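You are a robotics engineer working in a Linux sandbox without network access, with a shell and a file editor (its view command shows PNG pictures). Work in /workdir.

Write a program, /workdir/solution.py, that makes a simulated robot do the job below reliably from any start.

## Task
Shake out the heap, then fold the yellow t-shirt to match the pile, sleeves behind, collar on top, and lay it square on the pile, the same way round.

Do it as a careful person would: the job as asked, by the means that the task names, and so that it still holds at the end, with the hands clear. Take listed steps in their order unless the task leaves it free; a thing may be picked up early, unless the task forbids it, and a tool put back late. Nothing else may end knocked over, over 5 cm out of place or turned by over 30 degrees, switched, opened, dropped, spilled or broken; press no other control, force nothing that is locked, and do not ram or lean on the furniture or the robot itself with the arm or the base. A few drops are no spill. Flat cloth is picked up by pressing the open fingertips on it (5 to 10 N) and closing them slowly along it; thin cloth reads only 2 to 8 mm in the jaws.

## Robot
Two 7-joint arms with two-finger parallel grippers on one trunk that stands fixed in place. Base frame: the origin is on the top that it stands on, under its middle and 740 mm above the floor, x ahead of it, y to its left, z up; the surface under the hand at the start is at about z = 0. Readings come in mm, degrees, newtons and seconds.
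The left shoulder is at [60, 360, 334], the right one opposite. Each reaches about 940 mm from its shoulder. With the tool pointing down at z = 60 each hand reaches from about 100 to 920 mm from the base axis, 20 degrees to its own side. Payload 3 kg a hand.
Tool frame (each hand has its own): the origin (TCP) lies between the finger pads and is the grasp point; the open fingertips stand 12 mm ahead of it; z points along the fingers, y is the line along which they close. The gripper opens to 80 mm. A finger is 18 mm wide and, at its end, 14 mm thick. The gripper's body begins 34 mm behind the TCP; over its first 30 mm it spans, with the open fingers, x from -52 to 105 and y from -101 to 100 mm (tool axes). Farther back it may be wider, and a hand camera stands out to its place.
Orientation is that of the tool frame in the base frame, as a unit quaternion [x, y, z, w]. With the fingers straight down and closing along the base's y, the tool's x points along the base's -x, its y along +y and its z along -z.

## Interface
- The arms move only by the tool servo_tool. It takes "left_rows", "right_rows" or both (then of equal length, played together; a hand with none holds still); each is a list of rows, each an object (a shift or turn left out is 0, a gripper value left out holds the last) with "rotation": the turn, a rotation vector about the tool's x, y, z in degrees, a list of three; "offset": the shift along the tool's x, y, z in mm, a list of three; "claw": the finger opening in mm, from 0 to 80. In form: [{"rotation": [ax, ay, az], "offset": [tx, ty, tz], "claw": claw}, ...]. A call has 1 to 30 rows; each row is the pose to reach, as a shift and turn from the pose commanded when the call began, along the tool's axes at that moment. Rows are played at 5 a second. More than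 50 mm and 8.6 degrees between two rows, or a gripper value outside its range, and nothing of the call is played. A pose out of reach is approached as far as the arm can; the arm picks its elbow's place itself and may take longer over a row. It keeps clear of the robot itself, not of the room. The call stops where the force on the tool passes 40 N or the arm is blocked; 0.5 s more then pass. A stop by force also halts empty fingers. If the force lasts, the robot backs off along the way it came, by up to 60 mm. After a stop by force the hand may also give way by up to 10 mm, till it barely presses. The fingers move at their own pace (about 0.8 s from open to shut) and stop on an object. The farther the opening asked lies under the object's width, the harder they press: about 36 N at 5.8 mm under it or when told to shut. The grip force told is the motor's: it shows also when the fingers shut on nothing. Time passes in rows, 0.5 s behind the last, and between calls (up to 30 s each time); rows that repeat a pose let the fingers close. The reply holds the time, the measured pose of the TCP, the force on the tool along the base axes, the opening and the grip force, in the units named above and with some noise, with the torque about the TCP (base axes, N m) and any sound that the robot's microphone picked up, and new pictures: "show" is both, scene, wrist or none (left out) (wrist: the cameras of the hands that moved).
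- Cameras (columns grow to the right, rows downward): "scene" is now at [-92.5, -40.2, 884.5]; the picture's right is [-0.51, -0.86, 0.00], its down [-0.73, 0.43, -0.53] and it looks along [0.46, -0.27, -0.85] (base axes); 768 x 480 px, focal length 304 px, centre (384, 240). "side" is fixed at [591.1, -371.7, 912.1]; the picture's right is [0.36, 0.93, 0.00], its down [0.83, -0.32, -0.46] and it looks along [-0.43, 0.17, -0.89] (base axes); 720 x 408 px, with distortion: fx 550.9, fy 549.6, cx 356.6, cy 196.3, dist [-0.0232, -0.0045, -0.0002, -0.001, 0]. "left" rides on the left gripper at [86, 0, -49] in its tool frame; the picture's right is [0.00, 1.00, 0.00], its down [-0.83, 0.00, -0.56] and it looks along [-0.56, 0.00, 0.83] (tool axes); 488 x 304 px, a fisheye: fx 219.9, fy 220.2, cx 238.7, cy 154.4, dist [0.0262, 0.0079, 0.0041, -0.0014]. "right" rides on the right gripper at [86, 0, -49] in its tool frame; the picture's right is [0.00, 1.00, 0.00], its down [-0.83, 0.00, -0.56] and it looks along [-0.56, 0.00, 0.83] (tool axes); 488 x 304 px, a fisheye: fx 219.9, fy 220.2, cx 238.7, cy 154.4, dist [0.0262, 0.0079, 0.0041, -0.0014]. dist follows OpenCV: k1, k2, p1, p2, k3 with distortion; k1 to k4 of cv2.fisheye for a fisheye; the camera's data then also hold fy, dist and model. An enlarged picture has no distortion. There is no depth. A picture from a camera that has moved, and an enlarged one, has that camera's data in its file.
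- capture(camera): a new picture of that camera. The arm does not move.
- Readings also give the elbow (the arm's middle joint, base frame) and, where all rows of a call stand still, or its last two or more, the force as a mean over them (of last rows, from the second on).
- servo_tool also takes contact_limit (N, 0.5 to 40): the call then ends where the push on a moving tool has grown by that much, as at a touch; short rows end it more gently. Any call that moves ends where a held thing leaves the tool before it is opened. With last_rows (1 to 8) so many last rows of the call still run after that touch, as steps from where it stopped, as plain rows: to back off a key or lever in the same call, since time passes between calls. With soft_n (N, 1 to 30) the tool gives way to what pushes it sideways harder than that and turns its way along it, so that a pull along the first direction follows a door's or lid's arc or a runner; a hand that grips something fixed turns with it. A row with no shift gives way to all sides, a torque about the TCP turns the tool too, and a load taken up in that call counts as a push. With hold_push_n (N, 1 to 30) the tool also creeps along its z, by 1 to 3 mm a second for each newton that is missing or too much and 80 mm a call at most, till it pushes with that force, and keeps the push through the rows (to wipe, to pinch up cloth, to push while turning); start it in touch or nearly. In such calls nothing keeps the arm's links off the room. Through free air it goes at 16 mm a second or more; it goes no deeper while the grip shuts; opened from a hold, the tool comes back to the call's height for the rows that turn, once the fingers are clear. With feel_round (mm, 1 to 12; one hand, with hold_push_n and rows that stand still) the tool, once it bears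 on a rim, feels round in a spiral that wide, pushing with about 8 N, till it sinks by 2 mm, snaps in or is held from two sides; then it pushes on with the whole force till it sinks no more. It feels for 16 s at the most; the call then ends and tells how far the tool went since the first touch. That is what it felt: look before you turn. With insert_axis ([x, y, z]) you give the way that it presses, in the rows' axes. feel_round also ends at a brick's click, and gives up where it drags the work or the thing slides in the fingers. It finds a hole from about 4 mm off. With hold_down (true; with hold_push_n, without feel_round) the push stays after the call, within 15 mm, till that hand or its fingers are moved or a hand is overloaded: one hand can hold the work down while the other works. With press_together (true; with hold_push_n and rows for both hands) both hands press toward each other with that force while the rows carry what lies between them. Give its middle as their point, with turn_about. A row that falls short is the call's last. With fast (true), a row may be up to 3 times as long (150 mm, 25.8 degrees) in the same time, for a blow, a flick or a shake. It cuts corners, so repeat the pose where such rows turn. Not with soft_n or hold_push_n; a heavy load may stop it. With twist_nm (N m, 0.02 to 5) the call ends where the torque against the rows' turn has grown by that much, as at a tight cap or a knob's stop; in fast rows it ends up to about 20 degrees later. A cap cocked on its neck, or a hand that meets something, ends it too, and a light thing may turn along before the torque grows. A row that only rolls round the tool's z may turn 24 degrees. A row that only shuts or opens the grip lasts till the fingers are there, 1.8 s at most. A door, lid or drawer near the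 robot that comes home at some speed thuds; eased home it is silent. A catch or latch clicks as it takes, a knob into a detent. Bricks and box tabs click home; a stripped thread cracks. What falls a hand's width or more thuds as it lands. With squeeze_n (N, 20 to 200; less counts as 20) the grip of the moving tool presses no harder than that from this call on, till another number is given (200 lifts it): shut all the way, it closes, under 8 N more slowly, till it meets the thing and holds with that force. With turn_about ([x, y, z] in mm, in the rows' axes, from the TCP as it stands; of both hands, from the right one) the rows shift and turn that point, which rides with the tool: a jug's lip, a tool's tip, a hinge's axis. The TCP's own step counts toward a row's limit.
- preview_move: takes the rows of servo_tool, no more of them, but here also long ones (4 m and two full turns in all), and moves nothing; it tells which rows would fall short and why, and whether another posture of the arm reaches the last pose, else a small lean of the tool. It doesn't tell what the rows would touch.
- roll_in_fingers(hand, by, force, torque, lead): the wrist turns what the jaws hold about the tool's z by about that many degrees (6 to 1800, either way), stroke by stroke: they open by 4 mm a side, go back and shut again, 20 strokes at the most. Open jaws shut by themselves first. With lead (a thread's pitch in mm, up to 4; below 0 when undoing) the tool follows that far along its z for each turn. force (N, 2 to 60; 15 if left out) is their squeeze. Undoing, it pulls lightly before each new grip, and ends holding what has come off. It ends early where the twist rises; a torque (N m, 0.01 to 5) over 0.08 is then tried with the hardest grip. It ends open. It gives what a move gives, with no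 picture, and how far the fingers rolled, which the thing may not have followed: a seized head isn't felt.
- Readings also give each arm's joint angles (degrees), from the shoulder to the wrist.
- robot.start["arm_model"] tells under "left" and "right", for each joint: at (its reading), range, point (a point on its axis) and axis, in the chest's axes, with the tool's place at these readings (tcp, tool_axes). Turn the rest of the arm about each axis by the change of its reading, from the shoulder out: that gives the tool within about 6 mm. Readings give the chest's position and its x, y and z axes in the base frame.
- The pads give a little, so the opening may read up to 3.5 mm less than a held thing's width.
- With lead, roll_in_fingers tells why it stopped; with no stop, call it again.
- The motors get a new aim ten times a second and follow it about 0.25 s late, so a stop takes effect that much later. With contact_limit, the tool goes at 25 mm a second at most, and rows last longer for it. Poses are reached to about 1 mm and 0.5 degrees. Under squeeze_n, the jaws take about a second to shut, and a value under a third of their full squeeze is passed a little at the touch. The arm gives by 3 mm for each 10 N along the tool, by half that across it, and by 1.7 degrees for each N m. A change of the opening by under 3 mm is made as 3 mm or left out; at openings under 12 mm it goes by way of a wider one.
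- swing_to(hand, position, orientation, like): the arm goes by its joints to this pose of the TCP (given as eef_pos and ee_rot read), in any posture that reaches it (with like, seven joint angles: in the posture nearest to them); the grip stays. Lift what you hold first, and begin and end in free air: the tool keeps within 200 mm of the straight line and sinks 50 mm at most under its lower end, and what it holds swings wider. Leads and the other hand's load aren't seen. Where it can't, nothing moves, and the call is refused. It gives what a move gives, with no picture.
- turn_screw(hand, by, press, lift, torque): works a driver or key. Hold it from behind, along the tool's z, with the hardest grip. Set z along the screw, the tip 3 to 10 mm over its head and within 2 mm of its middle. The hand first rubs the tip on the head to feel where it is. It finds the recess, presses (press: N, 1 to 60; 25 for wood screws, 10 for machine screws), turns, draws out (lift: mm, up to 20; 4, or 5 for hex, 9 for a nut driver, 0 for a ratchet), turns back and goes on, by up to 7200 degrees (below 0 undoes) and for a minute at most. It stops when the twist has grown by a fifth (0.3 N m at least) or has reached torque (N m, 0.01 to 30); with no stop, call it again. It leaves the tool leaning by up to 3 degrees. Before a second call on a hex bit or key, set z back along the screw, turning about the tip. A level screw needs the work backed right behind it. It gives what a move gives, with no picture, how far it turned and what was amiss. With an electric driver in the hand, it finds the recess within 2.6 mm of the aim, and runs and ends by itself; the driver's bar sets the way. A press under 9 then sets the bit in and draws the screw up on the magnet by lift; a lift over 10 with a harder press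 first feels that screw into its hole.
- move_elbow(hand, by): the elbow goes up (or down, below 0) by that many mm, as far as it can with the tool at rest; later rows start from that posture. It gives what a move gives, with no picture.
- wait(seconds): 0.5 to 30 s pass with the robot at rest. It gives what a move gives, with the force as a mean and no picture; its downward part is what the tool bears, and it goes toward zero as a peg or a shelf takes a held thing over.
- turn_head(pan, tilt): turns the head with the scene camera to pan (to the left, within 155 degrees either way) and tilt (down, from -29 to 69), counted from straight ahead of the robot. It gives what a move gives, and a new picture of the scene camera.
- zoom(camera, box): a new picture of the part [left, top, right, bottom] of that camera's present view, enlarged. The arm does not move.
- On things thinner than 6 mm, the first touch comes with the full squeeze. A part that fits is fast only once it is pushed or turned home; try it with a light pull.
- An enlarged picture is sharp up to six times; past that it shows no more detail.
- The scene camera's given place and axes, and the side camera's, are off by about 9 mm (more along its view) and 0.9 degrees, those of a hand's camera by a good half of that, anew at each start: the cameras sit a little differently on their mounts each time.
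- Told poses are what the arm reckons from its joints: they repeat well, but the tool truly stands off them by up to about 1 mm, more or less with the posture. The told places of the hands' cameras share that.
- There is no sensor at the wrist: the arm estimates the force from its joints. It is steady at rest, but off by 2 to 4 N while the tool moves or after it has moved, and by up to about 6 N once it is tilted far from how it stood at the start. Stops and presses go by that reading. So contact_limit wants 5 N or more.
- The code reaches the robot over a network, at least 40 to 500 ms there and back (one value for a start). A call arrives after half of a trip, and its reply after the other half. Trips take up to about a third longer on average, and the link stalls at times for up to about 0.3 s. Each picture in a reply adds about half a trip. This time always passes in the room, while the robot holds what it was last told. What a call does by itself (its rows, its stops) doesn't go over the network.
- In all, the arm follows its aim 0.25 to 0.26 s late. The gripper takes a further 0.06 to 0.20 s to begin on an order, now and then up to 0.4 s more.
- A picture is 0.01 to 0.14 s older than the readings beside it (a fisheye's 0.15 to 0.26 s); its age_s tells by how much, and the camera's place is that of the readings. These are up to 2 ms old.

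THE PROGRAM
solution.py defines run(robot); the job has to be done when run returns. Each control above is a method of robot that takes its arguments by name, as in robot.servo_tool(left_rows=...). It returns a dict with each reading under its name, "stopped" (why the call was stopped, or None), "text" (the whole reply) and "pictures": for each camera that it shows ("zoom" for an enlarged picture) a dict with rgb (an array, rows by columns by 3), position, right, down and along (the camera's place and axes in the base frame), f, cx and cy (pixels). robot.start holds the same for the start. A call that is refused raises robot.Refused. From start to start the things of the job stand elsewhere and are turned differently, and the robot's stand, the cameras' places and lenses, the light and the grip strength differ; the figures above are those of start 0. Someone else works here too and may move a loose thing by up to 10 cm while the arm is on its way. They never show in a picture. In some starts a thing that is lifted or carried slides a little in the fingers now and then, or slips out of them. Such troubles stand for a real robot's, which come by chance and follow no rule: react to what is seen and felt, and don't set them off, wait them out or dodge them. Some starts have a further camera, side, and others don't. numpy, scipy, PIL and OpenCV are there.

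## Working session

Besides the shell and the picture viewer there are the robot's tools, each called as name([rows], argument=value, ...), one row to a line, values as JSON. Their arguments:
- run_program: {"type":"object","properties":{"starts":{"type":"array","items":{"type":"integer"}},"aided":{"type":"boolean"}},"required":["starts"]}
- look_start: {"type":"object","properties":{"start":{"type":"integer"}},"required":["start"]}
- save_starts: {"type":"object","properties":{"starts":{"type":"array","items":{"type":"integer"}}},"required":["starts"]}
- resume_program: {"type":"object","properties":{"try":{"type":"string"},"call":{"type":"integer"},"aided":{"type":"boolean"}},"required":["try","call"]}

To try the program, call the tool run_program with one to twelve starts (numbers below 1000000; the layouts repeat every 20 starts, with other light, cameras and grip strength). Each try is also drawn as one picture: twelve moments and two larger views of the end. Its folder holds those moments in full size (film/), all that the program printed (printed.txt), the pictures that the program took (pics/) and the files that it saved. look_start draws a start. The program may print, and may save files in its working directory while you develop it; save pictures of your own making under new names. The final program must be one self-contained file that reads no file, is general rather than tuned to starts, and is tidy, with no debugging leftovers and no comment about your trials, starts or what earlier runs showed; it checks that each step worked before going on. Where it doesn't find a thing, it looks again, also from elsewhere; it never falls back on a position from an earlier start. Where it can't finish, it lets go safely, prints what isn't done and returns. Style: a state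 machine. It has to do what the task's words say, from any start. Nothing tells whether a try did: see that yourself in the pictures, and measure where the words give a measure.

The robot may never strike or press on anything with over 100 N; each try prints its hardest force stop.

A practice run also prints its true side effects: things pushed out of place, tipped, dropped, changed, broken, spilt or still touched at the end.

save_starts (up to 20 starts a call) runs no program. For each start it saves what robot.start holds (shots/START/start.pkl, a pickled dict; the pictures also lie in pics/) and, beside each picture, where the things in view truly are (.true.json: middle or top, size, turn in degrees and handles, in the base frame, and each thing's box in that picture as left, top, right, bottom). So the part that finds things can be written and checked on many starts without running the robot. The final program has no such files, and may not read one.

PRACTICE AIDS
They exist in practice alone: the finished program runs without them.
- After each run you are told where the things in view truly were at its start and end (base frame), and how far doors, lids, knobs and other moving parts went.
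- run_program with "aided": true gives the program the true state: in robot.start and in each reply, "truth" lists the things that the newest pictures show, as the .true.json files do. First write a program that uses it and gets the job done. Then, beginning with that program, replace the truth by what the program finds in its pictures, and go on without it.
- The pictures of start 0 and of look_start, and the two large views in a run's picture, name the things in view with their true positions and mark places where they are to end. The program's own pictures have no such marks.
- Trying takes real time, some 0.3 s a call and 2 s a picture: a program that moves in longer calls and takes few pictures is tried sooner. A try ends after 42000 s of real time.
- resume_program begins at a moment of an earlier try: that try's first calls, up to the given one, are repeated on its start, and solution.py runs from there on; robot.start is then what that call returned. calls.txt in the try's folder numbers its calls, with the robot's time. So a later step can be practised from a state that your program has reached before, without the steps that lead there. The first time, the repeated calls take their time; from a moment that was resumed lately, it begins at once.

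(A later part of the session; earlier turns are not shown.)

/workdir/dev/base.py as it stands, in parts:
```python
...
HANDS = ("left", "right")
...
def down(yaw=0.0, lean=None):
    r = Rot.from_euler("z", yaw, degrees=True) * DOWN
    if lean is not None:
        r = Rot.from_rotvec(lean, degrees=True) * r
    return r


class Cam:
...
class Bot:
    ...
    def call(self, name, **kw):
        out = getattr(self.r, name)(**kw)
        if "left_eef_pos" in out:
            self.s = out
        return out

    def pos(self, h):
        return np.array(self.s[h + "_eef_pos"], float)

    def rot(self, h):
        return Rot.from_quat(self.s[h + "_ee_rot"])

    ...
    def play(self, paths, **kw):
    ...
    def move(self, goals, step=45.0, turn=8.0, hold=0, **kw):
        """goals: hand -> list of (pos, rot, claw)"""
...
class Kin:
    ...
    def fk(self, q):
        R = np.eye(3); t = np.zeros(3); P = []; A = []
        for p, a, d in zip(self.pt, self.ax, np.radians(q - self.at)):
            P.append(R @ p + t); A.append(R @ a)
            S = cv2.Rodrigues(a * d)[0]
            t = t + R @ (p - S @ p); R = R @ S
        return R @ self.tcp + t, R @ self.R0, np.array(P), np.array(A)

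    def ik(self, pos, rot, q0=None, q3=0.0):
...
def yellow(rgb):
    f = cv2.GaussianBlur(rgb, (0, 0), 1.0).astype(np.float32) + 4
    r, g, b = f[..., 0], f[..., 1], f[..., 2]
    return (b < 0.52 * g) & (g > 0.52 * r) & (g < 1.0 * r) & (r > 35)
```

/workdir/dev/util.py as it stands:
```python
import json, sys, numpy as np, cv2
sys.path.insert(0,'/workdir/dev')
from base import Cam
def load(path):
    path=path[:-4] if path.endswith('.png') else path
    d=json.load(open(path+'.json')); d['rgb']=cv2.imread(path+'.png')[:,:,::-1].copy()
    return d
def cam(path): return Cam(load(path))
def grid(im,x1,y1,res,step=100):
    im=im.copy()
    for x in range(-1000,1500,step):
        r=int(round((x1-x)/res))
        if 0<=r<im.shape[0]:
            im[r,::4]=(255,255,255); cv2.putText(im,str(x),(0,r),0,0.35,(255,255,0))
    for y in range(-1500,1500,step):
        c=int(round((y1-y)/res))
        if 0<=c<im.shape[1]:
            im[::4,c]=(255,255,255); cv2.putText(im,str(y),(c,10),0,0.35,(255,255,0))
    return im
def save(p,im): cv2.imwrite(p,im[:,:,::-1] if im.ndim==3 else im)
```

```bash
cd /workdir
cat > dev/e5.py <<'EOF'

import time, json
X0, X1, Y0, Y1, RES = 60, 680, -780, 20, 1.5
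BASE = {"left": np.array([60., 360]), "right": np.array([60., -360])}
def unit(v):
    v = np.asarray(v, float); return v / (np.linalg.norm(v) + 1e-9)
def topmask(c, z=4):
    im = c.top(X0, X1, Y0, Y1, RES, z)
    m = yellow(im).astype(np.uint8)
    m[:int((X1 - 598) / RES)] = 0
    m[:, int((Y1 + 738) / RES):] = 0
    m = cv2.morphologyEx(m, cv2.MORPH_OPEN, np.ones((3, 3)))
    m = cv2.morphologyEx(m, cv2.MORPH_CLOSE, np.ones((5, 5)))
    cs, _ = cv2.findContours(m, cv2.RETR_EXTERNAL, cv2.CHAIN_APPROX_NONE)
    c = max(cs, key=cv2.contourArea)
    m = cv2.drawContours(np.zeros_like(m), [c], 0, 1, -1)
    return im, m, c[:, 0]
def xy(c):
    c = np.asarray(c, float); return np.stack([X1 - c[..., 1] * RES, Y1 - c[..., 0] * RES], -1)
def corners(m, c):
    R = int(40 / RES)
    yy, xx = np.mgrid[-R:R + 1, -R:R + 1]
    k = (np.hypot(xx, yy) <= R).astype(np.float32); k /= k.sum()
    mf = m.astype(np.float32)
    at = lambda kk: cv2.filter2D(mf, -1, kk, borderType=cv2.BORDER_CONSTANT)[c[:, 1], c[:, 0]]
    f, gx, gy = at(k), at(k * xx.astype(np.float32)), at(k * yy.astype(np.float32))
    P = xy(c); out = []
    for i in np.argsort(f):
        if f[i] > 0.45: break
        if all(np.linalg.norm(P[i] - o[0]) > 45 for o in out):
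            out.append((P[i], unit([-gy[i], -gx[i]]), float(f[i])))
    return out

def pose(h, p, yaw, level=False):
    p = np.asarray(p, float)
    v = p[:2] - BASE[h]; r = np.linalg.norm(v); e = v / r
    top = 18 + max(0, p[2] - 25) * 0.3
    for th in np.arange(0, min(top, 40), 1.0) * (1 if r < 500 else -1):
        s, c = math.sin(math.radians(th)), math.cos(math.radians(th))
        if 262 < math.hypot(r + 207 * s - 88 * c, p[2] + 207 * c + 88 * s - 334) < 695: break
    lean = th * np.array([-e[1], e[0], 0])
    if level:
        ax = down(yaw).apply([0, 1, 0]); lean = ax * np.clip(lean @ ax, -14, 14)
    return p, down(yaw, lean)

def run(robot):
    b = Bot(robot)
    K = {h: Kin(robot.start["arm_model"][h], np.array(robot.start["chest position"])) for h in HANDS}
    t = time.time()
    log = open("log.txt", "w")
    var = int(robot.start["pictures"]["scene"]["f"] * 10) % 4
    def truth():
        return [x for x in b.s.get("truth", []) if x["name"].startswith("yellow")]
    def say(*a): print(*a, file=log, flush=True)
    ri = lambda v: [int(round(x)) for x in v]
    def rep(tag):
        s = b.s; tr = truth()
        say(tag, "r%.0f" % (time.time() - t), "s", s["time_s"], [(ri(s[h + "_eef_pos"]), s[h + "_grip_width"], ri(s[h + "_ft_force"])) for h in HANDS], s["stopped"],
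            tr and ([ri(q) for q in tr[0]["own_corners"]], tr[0]["lies_open"]))
    def look(tag):
        p, r = np.array([490, -370, 560.]), down(0, [0, 34, 0])
        b.move({"left": ([430, 120, 350], down(-20)), "right": (p, r, 80)}, step=100, turn=20, fast=True, hold=1)
        if abs(b.s["right_joint angles"][2]) > 12 or np.linalg.norm(b.pos("right") - p) > 5:
            b.call("swing_to", hand="right", position=p.tolist(), orientation=r.as_quat().tolist(), like=K["right"].ik(p, r).tolist())
        b.call("wait", seconds=0.5)
        o = b.call("zoom", camera="right", box=[130, 30, 350, 230])
        c = Cam(o["pictures"]["zoom"])
        im, m, ct = topmask(c)
        cv2.imwrite(f"top_{tag}.png", im[:, :, ::-1])
        tr = truth()[0]
        json.dump(tr, open(f"top_{tag}.json", "w"))
        rep(f"look {tag}")
        f = im.astype(float); red = ((f[..., 1] < 0.45 * f[..., 0]) & (m > 0)).sum() * RES**2
        return m, ct, np.array(tr["own_corners"] + [tr["neck"]])[:, :2], red
    def fits(goal):
        kw = {h + "_rows": b.rows(h, [pose(h, np.r_[p, z], y, True) + (None,) for z in (130, 16)]) for h, (p, y) in goal.items()}
        o = robot.preview_move(**kw)
        if "short" in o["text"]: say("   no:", o["text"][:110])
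        return "short" not in o["text"]
    def plan(pl, pr):
        if np.linalg.norm(pl - BASE["left"]) > 805 or np.linalg.norm(pr - BASE["right"]) < 200: return None
        d = pl - pr; phi = (np.degrees(np.arctan2(d[1], d[0])) - 90 + 180) % 360 - 180
        if abs(phi) > 110: return None
        for k in (1, 0.5):
            g = {"left": (pl, -90 + k * phi), "right": (pr, 90 + k * phi)}
            if fits(g): return g
    def pinch(goal, opening=26):
        b.move({h: pose(h, np.r_[p, 130], y, True) + (opening,) for h, (p, y) in goal.items()}, step=100, turn=20, fast=True)
        b.move({h: [pose(h, np.r_[p, z], y, True) for z in (90, 52, 32, 20)] for h, (p, y) in goal.items()}, step=48); rep("low")
        cl = [0] if var < 2 else [13, 0]
        b.play({h: [(b.pos(h), b.rot(h), c) for c in [opening] * 3 + cl] for h in goal}, hold_push_n=6); rep("pinch")
        if b.s["stopped"]:
            b.move({h: (None, None, 0) for h in goal}); rep("reshut")
        return all(b.s[h + "_grip_width"] > 0.8 for h in goal)
    def held(hs): return all(b.s[h + "_grip_width"] > 0.8 for h in hs)
    def release(hs):
        b.play({h: [(b.pos(h), b.rot(h), 45)] + [(b.pos(h) + [0, 0, z], b.rot(h), 45) for z in (15, 55, 100)] for h in hs}); rep("released")
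    def pair(x, y, z, D, phi=0, yaws=(-90, 90), dz=0):
        e = np.array([-math.sin(math.radians(phi)), math.cos(math.radians(phi)), 0])
        c = np.array([x, y, z], float)
        return {"left": pose("left", c + e * D / 2 + [0, 0, dz], yaws[0]), "right": pose("right", c - e * D / 2, yaws[1])}
    def seq(ps): return {h: [p[h] for p in ps] for h in HANDS}
    def raise_pair(goal, D, y, Z):
        pl, pr = goal["left"][0], goal["right"][0]
        d = pl - pr; phi = (np.degrees(np.arctan2(d[1], d[0])) - 90 + 180) % 360 - 180
        c = (pl + pr) / 2; y0 = np.array([goal["left"][1], goal["right"][1]]); y1 = np.array([-90, 90])
        ps = []
        for a, z in ((0, 40), (0.1, 110), (0.35, 0.5 * Z), (0.7, 0.8 * Z), (1, Z)):
            q = c + (np.array([450, y]) - c) * a
            ps.append(pair(q[0], q[1], z, D, phi * (1 - a), y0 + (y1 - y0) * a))
        b.move(seq(ps), step=48); rep("raised")
    def shake(hs):
        offs = [(70, 50), (70, 50), (-40, -30), (-40, -30)] * 2 + [(0, 0)] * 3
        b.play({h: [(b.pos(h) + [dx, 0, dz], b.rot(h), None) for dx, dz in offs] for h in hs}, fast=True); rep("shaken")
    def lay(y, D, z0, x0, x1):
        ps = [pair(x0, y, z0, D)] * 3
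        n = 13
        for i in range(1, n + 1):
            ps.append(pair(x0 + (x1 + 20 - x0) * i / n, y, z0 + (28 - z0) * i / n, D))
        ps.append(pair(x1, y, 24, D))
        b.move(seq(ps), step=48); rep("laid")
        release(HANDS)
    def cycle(goal, stretch=True, y=-345, z0=390, x0=610, x1=215, slack=0):
        if not pinch(goal):
            release(goal); return False
        D = np.linalg.norm(goal["left"][0] - goal["right"][0]) - slack
        raise_pair(goal, D, y, 440 if stretch else z0 + 30)
        if stretch and held(HANDS):
            b.move(seq([pair(450, y, 440, 520)]), step=10, contact_limit=5); rep("stretched")
            D = b.pos("left")[1] - b.pos("right")[1] - 12
            b.move(seq([pair(450, y, 440, D)])); rep("eased %.0f" % D)
        if held(HANDS) and (stretch or var % 2): shake(HANDS)
        lay(y, D, z0, x0, x1)
        return True
    def far_frame(kp):
        i = int(kp[1, 0] > kp[0, 0]); H, T, N = kp[i], kp[3 - i], kp[4]
        A = np.array([[150, 2], [235, 322], [0, 412.]]); B = np.array([H, T, N])
        a, c = A - A.mean(0), B - B.mean(0)
        th = math.atan2((a[:, 0] * c[:, 1] - a[:, 1] * c[:, 0]).sum(), (a * c).sum())
        R = np.array([[math.cos(th), -math.sin(th)], [math.sin(th), math.cos(th)]])
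        err = np.abs(a @ R.T - c).max()
        say("frame", math.degrees(th), err)
        return (lambda q: (np.array(q, float) - A.mean(0)) @ R.T + B.mean(0)), err
    last = None; mode = "open"
    for k in range(9):
        m, ct, kp, red = look(k)
        cs = corners(m, ct)
        lab = {}
        for j in range(4):
            d = [np.linalg.norm(c[0] - kp[j]) for c in cs]
            if min(d) < 35: lab[j] = cs[int(np.argmin(d))]
        grip = lambda c: c[0] + 27 * c[1]
        say("corners", [(ri(c[0]), round(c[2], 2)) for c in cs], "named", list(lab), "red", red, "area", m.sum() * RES**2)
        if mode in ("side", "folded"):
            F, err = far_frame(kp)
            if err < 25 and mode == "folded":
                pl, pr = F([200, 315]), F([130, 22])
                g = plan(pl, pr)
                if g is None or not pinch(g): return
                e = unit(F([0, 0]) - F([1, 0]))
                ps = []
                for a in np.radians(np.linspace(0, 180, 11)[1:]):
                    ps.append({h: pose(h, np.r_[g[h][0] + e * R * (1 - math.cos(a)), 17 + 0.75 * R * math.sin(a) + 7 * a / math.pi], g[h][1]) for h, R in (("left", 200 - 95 - 6), ("right", 130 - 95 - 6))})
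                b.move(seq(ps), step=48); rep("folded")
                release(HANDS); look(k + 1)
                return
            if err < 25 and mode == "side":
                off = 95 if red > 300 else 128
                g = plan(F([off, 398 if off == 95 else 385]), F([off, 20]))
                if g:
                    say("LINE", off)
                    cycle(g, False, -335, off + 250, 240 + off + 250, 235, 2)
                    mode = "folded" if off == 95 else "side"
                    continue
            mode = "open"
        if k == 0 and var % 2:
            cen = xy(ct).mean(0)
            c = max([c for c in cs if np.linalg.norm(c[0] - BASE["right"]) > 270], key=lambda c: np.linalg.norm(c[0] - cen))
            say("SINGLE")
            pinch({"right": (grip(c), 0)})
            b.move({"right": [pose("right", b.pos("right") + [0, 0, 40], 0), pose("right", [380, -200, 330], 0), pose("right", [360, -110, 560], 0)]}, step=48)
            shake(["right"])
            b.move({"right": [pose("right", [440, -600, 30], 0)]}, step=45); rep("dragged")
            release(["right"])
            continue
        g = None
        for hh, tt in ((0, 3), (1, 2)):
            if g is None and hh in lab and tt in lab and 240 < np.linalg.norm(kp[hh] - kp[tt]):
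                g = plan(grip(lab[tt]), grip(lab[hh]))
        if g:
            say("SIDE"); cycle(g, False, -370, 440, 610, 215); mode = "side"; continue
        def either(a, c):
            a, c = grip(a), grip(c)
            if a[1] < c[1]: a, c = c, a
            return plan(a, c) or plan(c, a)
        if 2 in lab and 3 in lab and last != "TT":
            g = either(lab[2], lab[3])
        if g:
            say("TT"); last = "TT"
        else:
            ends = [np.array([215, -345 + s * 230]) for s in (-1, 1)]
            def score(a, c):
                old = last is not None and a[0][0] < 270 and c[0][0] < 270
                return np.linalg.norm(a[0] - c[0]) - 500 * (a[2] + c[2]) - 300 * old
            for a, c in sorted([(a, c) for i, a in enumerate(cs) for c in cs[:i] if np.linalg.norm(a[0] - c[0]) > 170], key=lambda p: -score(*p))[:8]:
                g = either(a, c)
                if g: break
            say("ANY"); last = "ANY"
        if g is None:
            say("no pair"); return
        cycle(g)
EOF
cat dev/base.py dev/e5.py > solution.py
cat > dev/fake.py <<'EOF'
"""A kinematic stand-in for the robot, to catch crashes and row limit errors before a slow run."""
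import pickle, json, sys, os, numpy as np, cv2, glob
from scipy.spatial.transform import Rotation as Rot
sys.path.insert(0,'/workdir/dev')
from util import load
from base import Kin
class Refused(Exception): pass
class Fake:
    Refused=Refused
    def __init__(s, pics, truths=None, start=0):
        s.start=pickle.load(open(f'/workdir/shots/{start}/start.pkl','rb')); s.s=dict(s.start); s.pics=list(pics); s.truths=list(truths or []); s.n=0
        s.K={h:Kin(s.start['arm_model'][h],np.array(s.start['chest position'])) for h in ('left','right')}
        s.q={h:s.K[h].at for h in s.K}
        if s.truths: s.s['truth']=[s.truths[0]]
    def out(s,**k):
        o=dict(s.s); o.update(stopped=None,text='',pictures={}); o.update(k); return o
    def servo_tool(s,left_rows=None,right_rows=None,fast=False,**k):
        for h,rows in (('left',left_rows),('right',right_rows)):
            if not rows: continue
            assert len(rows)<=30
            p0=np.array(s.s[h+'_eef_pos']); r0=Rot.from_quat(s.s[h+'_ee_rot']); pp,rp=p0,r0
            for row in rows:
                p=p0+r0.apply(row.get('offset',[0,0,0])); r=r0*Rot.from_rotvec(row.get('rotation',[0,0,0]),degrees=True)
                f=3 if fast else 1
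                assert np.linalg.norm(p-pp)<=50*f and np.degrees((r*rp.inv()).magnitude())<=8.6*f,(np.linalg.norm(p-pp),np.degrees((r*rp.inv()).magnitude()))
                pp,rp=p,r
                q=s.K[h].ik(p,r,s.q[h])
                if q is None: print('   IK?',h,p.round())
                else:
                    s.q[h]=q; e=s.K[h].fk(q)[2][3]
                    if e[0]<-110: print('   ELBOW',h,p.round(),e.round())
                if 'claw' in row: s.s[h+'_grip_width']=max(row['claw'],3.0)
            s.s[h+'_eef_pos']=p.tolist(); s.s[h+'_ee_rot']=r.as_quat().tolist()
        s.s['time_s']+=0.7+0.2*len(left_rows or right_rows)
        return s.out()
    def preview_move(s,**k): return {'text':'every row is in reach'}
    def wait(s,seconds): return s.out()
    def swing_to(s,hand,position,orientation,like=None):
        s.s[hand+'_eef_pos']=position; s.s[hand+'_ee_rot']=orientation; return s.out()
    def zoom(s,camera,box):
        i=min(s.n,len(s.pics)-1); s.n+=1
        if s.truths: s.s['truth']=[s.truths[i]]
        return {'pictures':{'zoom':load(s.pics[i])},'text':'','stopped':None}
EOF
mkdir -p /tmp/w && cd /tmp/w && python3 - <<'EOF'
import sys,glob; sys.path[:0]=['/workdir','/workdir/dev']
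from fake import *
import solution
P=lambda s:sorted(glob.glob(f'/workdir/runs/004_start{s}/pics/*zoom.png'))
def T(c,n=[0,0,0]): return {'name':'yellow','own_corners':c,'neck':n,'lies_open':0}
z=[[0,0,0]]*4
flat=T([[490,-545,0],[200,-545,0],[110,-225,0],[575,-225,0]],[340,-135,0])
for st in (0,1):
  solution.run(Fake([P(14)[0],P(15)[1],P(15)[-1],P(14)[-1],P(14)[-1],P(15)[-1],P(14)[-1],P(14)[-1]],[T(z),T(z),T([[191.0, -152.0, 2.0], [292.0, -303.0, 12.0], [188.0, -594.0, 22.0], [444.0, -302.0, 1.0]]),T([[440.0, -258.0, 2.0], [439.0, -552.0, 4.0], [201.0, -624.0, 3.0], [220.0, -166.0, 6.0]]),flat,flat,flat,flat],st))
  os.system("grep -vE '^(low|pinch|rais|stre|eas|shak|laid|rele|look)' log.txt; tail -1 log.txt")
EOF
```

```text
corners [([257, -316], 0.29), ([269, -367], 0.3), ([461, -326], 0.31), ([436, -235], 0.35), ([384, -220], 0.35), ([334, -420], 0.38), ([382, -420], 0.41)] named [] red 0.0 area 24718.5
SINGLE
dragged r0 s 16.900000000000002 [([430, 120, 350], 80.1, [0, 0, 0]), ([440, -600, 30], 3.0, [0, 0, 0])] None ([[0, 0, 0], [0, 0, 0], [0, 0, 0], [0, 0, 0]], 0)
corners [([384, -253], 0.3), ([544, -690], 0.31), ([320, -361], 0.32), ([350, -307], 0.41), ([574, -590], 0.42), ([438, -272], 0.43), ([512, -656], 0.44)] named [] red 1219.5 area 51493.5
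ANY
corners [([191, -156], 0.23), ([454, -296], 0.29), ([160, -544], 0.32), ([186, -632], 0.34), ([401, -512], 0.35), ([170, -250], 0.4), ([329, -586], 0.42)] named [] red 990.0 area 89415.0
ANY
corners [([209, -162], 0.21), ([198, -628], 0.25), ([443, -258], 0.27), ([449, -541], 0.35), ([176, -444], 0.36), ([238, -604], 0.38), ([248, -220], 0.38)] named [0] red 0.0 area 85180.5
ANY
corners [([209, -162], 0.21), ([198, -628], 0.25), ([443, -258], 0.27), ([449, -541], 0.35), ([176, -444], 0.36), ([238, -604], 0.38), ([248, -220], 0.38)] named [0, 1, 2, 3] red 0.0 area 85180.5
TT
corners [([191, -156], 0.23), ([454, -296], 0.29), ([160, -544], 0.32), ([186, -632], 0.34), ([401, -512], 0.35), ([170, -250], 0.4), ([329, -586], 0.42)] named [] red 990.0 area 89415.0
ANY
corners [([209, -162], 0.21), ([198, -628], 0.25), ([443, -258], 0.27), ([449, -541], 0.35), ([176, -444], 0.36), ([238, -604], 0.38), ([248, -220], 0.38)] named [] red 0.0 area 85180.5
ANY
corners [([209, -162], 0.21), ([198, -628], 0.25), ([443, -258], 0.27), ([449, -541], 0.35), ([176, -444], 0.36), ([238, -604], 0.38), ([248, -220], 0.38)] named [] red 0.0 area 85180.5
ANY
corners [([209, -162], 0.21), ([198, -628], 0.25), ([443, -258], 0.27), ([449, -541], 0.35), ([176, -444], 0.36), ([238, -604], 0.38), ([248, -220], 0.38)] named [] red 0.0 area 85180.5
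ANY
released r1 s 199.0 [([215, -91, 124], 45.0, [0, 0, 0]), ([215, -599, 124], 45.0, [0, 0, 0])] None ([[490, -545, 0], [200, -545, 0], [110, -225, 0], [575, -225, 0]], 0)
corners [([257, -316], 0.29), ([269, -367], 0.3), ([461, -326], 0.31), ([436, -235], 0.35), ([384, -220], 0.35), ([334, -420], 0.38), ([382, -420], 0.41)] named [] red 0.0 area 24718.5
ANY
corners [([384, -253], 0.3), ([544, -690], 0.31), ([320, -361], 0.32), ([350, -307], 0.41), ([574, -590], 0.42), ([438, -272], 0.43), ([512, -656], 0.44)] named [] red 1219.5 area 51493.5
ANY
corners [([191, -156], 0.23), ([454, -296], 0.29), ([160, -544], 0.32), ([186, -632], 0.34), ([401, -512], 0.35), ([170, -250], 0.4), ([329, -586], 0.42)] named [] red 990.0 area 89415.0
ANY
corners [([209, -162], 0.21), ([198, -628], 0.25), ([443, -258], 0.27), ([449, -541], 0.35), ([176, -444], 0.36), ([238, -604], 0.38), ([248, -220], 0.38)] named [0] red 0.0 area 85180.5
ANY
corners [([209, -162], 0.21), ([198, -628], 0.25), ([443, -258], 0.27), ([449, -541], 0.35), ([176, -444], 0.36), ([238, -604], 0.38), ([248, -220], 0.38)] named [0, 1, 2, 3] red 0.0 area 85180.5
TT
corners [([191, -156], 0.23), ([454, -296], 0.29), ([160, -544], 0.32), ([186, -632], 0.34), ([401, -512], 0.35), ([170, -250], 0.4), ([329, -586], 0.42)] named [] red 990.0 area 89415.0
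ANY
corners [([209, -162], 0.21), ([198, -628], 0.25), ([443, -258], 0.27), ([449, -541], 0.35), ([176, -444], 0.36), ([238, -604], 0.38), ([248, -220], 0.38)] named [] red 0.0 area 85180.5
ANY
corners [([209, -162], 0.21), ([198, -628], 0.25), ([443, -258], 0.27), ([449, -541], 0.35), ([176, -444], 0.36), ([238, -604], 0.38), ([248, -220], 0.38)] named [] red 0.0 area 85180.5
ANY
corners [([209, -162], 0.21), ([198, -628], 0.25), ([443, -258], 0.27), ([449, -541], 0.35), ([176, -444], 0.36), ([238, -604], 0.38), ([248, -220], 0.38)] named [] red 0.0 area 85180.5
ANY
released r1 s 206.6 [([215, -91, 124], 45.0, [0, 0, 0]), ([215, -599, 124], 45.0, [0, 0, 0])] None ([[490, -545, 0], [200, -545, 0], [110, -225, 0], [575, -225, 0]], 0)
   IK? right [ 256. -564.  202.]
   IK? right [ 209. -603.  130.]
   IK? right [ 209. -603.   90.]
   IK? right [ 256. -564.  202.]
   IK? right [ 209. -603.  130.]
   IK? right [ 209. -603.   90.]
   IK? right [ 256. -564.  202.]
   IK? right [ 209. -603.  130.]
   IK? right [ 209. -603.   90.]
   IK? right [ 256. -564.  202.]
   IK? right [ 209. -603.  130.]
   IK? right [ 209. -603.   90.]
   IK? right [ 279. -331.  130.]
   IK? right [ 279. -331.   90.]
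   IK? right [ 279. -331.   52.]
   IK? right [ 279. -331.   32.]
   IK? right [ 279. -331.   20.]
   IK? right [ 279. -331.   20.]
   IK? right [ 279. -331.   20.]
   IK? right [ 279. -331.   20.]
   IK? right [ 279. -331.   20.]
   IK? right [ 279. -331.   20.]
   IK? right [ 279. -331.   30.]
   IK? right [ 256. -564.  202.]
   IK? right [ 209. -603.  130.]
   IK? right [ 209. -603.   90.]
   IK? right [ 256. -564.  202.]
   IK? right [ 209. -603.  130.]
   IK? right [ 209. -603.   90.]
   IK? right [ 256. -564.  202.]
   IK? right [ 209. -603.  130.]
   IK? right [ 209. -603.   90.]
   IK? right [ 256. -564.  202.]
   IK? right [ 209. -603.  130.]
   IK? right [ 209. -603.   90.]
```

```bash
cd /workdir; ls; ls dev runs; cat dev/base.py
```

```text
dev
pics
runs
shots
solution.py
start0
dev:
base.py
e1.py
e2.py
e3.py
e4.py
e5.py
fake.py
util.py

runs:
002_start0
003_start0
003_start1
004_start0
004_start1
004_start14
004_start15
004_start3
004_start6
005_start0
import math
import numpy as np
import cv2
from scipy.spatial.transform import Rotation as Rot, Slerp

HANDS = ("left", "right")
DOWN = Rot.from_quat([0, 1, 0, 0])


def down(yaw=0.0, lean=None):
    r = Rot.from_euler("z", yaw, degrees=True) * DOWN
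    if lean is not None:
        r = Rot.from_rotvec(lean, degrees=True) * r
    return r


class Cam:
    def __init__(self, p):
        self.rgb = p["rgb"]
        self.pos = np.array(p["position"], float)
        self.R = np.array([p["right"], p["down"], p["along"]], float)
        self.fx = p["f"]; self.fy = p.get("fy", p["f"]); self.cx = p["cx"]; self.cy = p["cy"]
        self.model = p.get("model"); self.dist = np.array(p.get("dist", [0] * 5), float)

    def project(self, P):
        q = (np.asarray(P, float) - self.pos) @ self.R.T
        z = np.maximum(q[..., 2], 1e-3)
        x, y = q[..., 0] / z, q[..., 1] / z
        k = self.dist
        if self.model == "fisheye":
            r = np.hypot(x, y) + 1e-9
            t = np.arctan(r)
            s = t * (1 + k[0] * t**2 + k[1] * t**4 + k[2] * t**6 + k[3] * t**8) / r
            x, y = x * s, y * s
        elif self.model == "radial":
            r2 = np.minimum(x * x + y * y, 1.5)
            s = 1 + k[0] * r2 + k[1] * r2**2 + k[4] * r2**3
            x, y = x * s + 2 * k[2] * x * y + k[3] * (r2 + 2 * x * x), y * s + k[2] * (r2 + 2 * y * y) + 2 * k[3] * x * y
        return np.stack([self.fx * x + self.cx, self.fy * y + self.cy], -1)

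    def top(self, x0, x1, y0, y1, res, z=0.0):
        xs = np.arange(x1, x0, -res); ys = np.arange(y1, y0, -res)
        X, Y = np.meshgrid(xs, ys, indexing="ij")
        uv = self.project(np.stack([X, Y, np.full_like(X, z, dtype=float)], -1)).astype(np.float32)
        return cv2.remap(self.rgb, uv[..., 0] - 0.5, uv[..., 1] - 0.5, cv2.INTER_LINEAR)


class Bot:
    def __init__(self, robot):
        self.r = robot
        self.s = robot.start

    def call(self, name, **kw):
        out = getattr(self.r, name)(**kw)
        if "left_eef_pos" in out:
            self.s = out
        return out

    def pos(self, h):
        return np.array(self.s[h + "_eef_pos"], float)

    def rot(self, h):
        return Rot.from_quat(self.s[h + "_ee_rot"])

    def rows(self, h, poses):
        p0, r0 = self.pos(h), self.rot(h)
        rows = []
        for p, r, c in poses:
            row = {"offset": r0.inv().apply(np.asarray(p, float) - p0).tolist(),
                   "rotation": (r0.inv() * r).as_rotvec(degrees=True).tolist()}
            if c is not None:
                row["claw"] = float(c)
            rows.append(row)
        return rows

    def play(self, paths, **kw):
        n = len(next(iter(paths.values())))
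        for i in range(0, n, 30):
            out = self.call("servo_tool", **{h + "_rows": self.rows(h, p[i:i + 30]) for h, p in paths.items()}, **kw)
            if out["stopped"]:
                print("stopped:", out["stopped"])
                break
        return out

    def move(self, goals, step=45.0, turn=8.0, hold=0, **kw):
        """goals: hand -> list of (pos, rot, claw)"""
        goals = {h: (g if isinstance(g, list) else [g]) for h, g in goals.items()}
        cur = {h: (self.pos(h), self.rot(h)) for h in goals}
        paths = {h: [] for h in goals}
        for k in range(len(next(iter(goals.values())))):
            n = 1
            seg = {}
            for h in goals:
                p, r, c = (tuple(goals[h][k]) + (None, None))[:3]
                p = cur[h][0] if p is None else np.asarray(p, float)
                r = cur[h][1] if r is None else r
                d = (r * cur[h][1].inv()).as_rotvec(degrees=True)
                n = max(n, math.ceil(np.linalg.norm(p - cur[h][0]) / step), math.ceil(np.linalg.norm(d) / turn))
                seg[h] = (p, r, c, d)
            for h, (p, r, c, d) in seg.items():
                for i in range(1, n + 1):
                    paths[h].append((cur[h][0] + (p - cur[h][0]) * i / n, Rot.from_rotvec(d * i / n, degrees=True) * cur[h][1], c))
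                cur[h] = (p, r)
        for h in paths:
            paths[h] += [paths[h][-1]] * hold
        return self.play(paths, **kw)


class Kin:
    def __init__(self, model, chest):
        self.at = np.array(model["at"]); self.rng = np.array(model["range"])
        self.pt = np.array(model["point"]) + chest; self.ax = np.array(model["axis"], float)
        self.ax /= np.linalg.norm(self.ax, axis=1)[:, None]
        self.tcp = np.array(model["tcp"]) + chest
        self.R0 = Rot.from_matrix(np.array(model["tool_axes"]).T).as_matrix()

    def fk(self, q):
        R = np.eye(3); t = np.zeros(3); P = []; A = []
        for p, a, d in zip(self.pt, self.ax, np.radians(q - self.at)):
            P.append(R @ p + t); A.append(R @ a)
            S = cv2.Rodrigues(a * d)[0]
            t = t + R @ (p - S @ p); R = R @ S
        return R @ self.tcp + t, R @ self.R0, np.array(P), np.array(A)

    def ik(self, pos, rot, q0=None, q3=0.0):
        q = (self.at if q0 is None else np.array(q0, float)).copy()
        q[2] = q3
        free = [0, 1, 3, 4, 5, 6]
        Rg = rot.as_matrix()
        for _ in range(60):
            p, R, P, A = self.fk(q)
            e = np.r_[(pos - p) / 300, cv2.Rodrigues(Rg @ R.T)[0].ravel()]
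            if np.abs(e).max() < 1e-3:
                return q
            J = np.vstack([np.cross(A, p - P).T / 300, A.T])[:, free]
            d = np.degrees(J.T @ np.linalg.solve(J @ J.T + 1e-3 * np.eye(6), e))
            q[free] += d * min(1, 25 / np.abs(d).max())
            q = np.clip(q, self.rng[:, 0] + 2, self.rng[:, 1] - 2)
        return None


def yellow(rgb):
    f = cv2.GaussianBlur(rgb, (0, 0), 1.0).astype(np.float32) + 4
    r, g, b = f[..., 0], f[..., 1], f[..., 2]
    return (b < 0.52 * g) & (g > 0.52 * r) & (g < 1.0 * r) & (r > 35)
```

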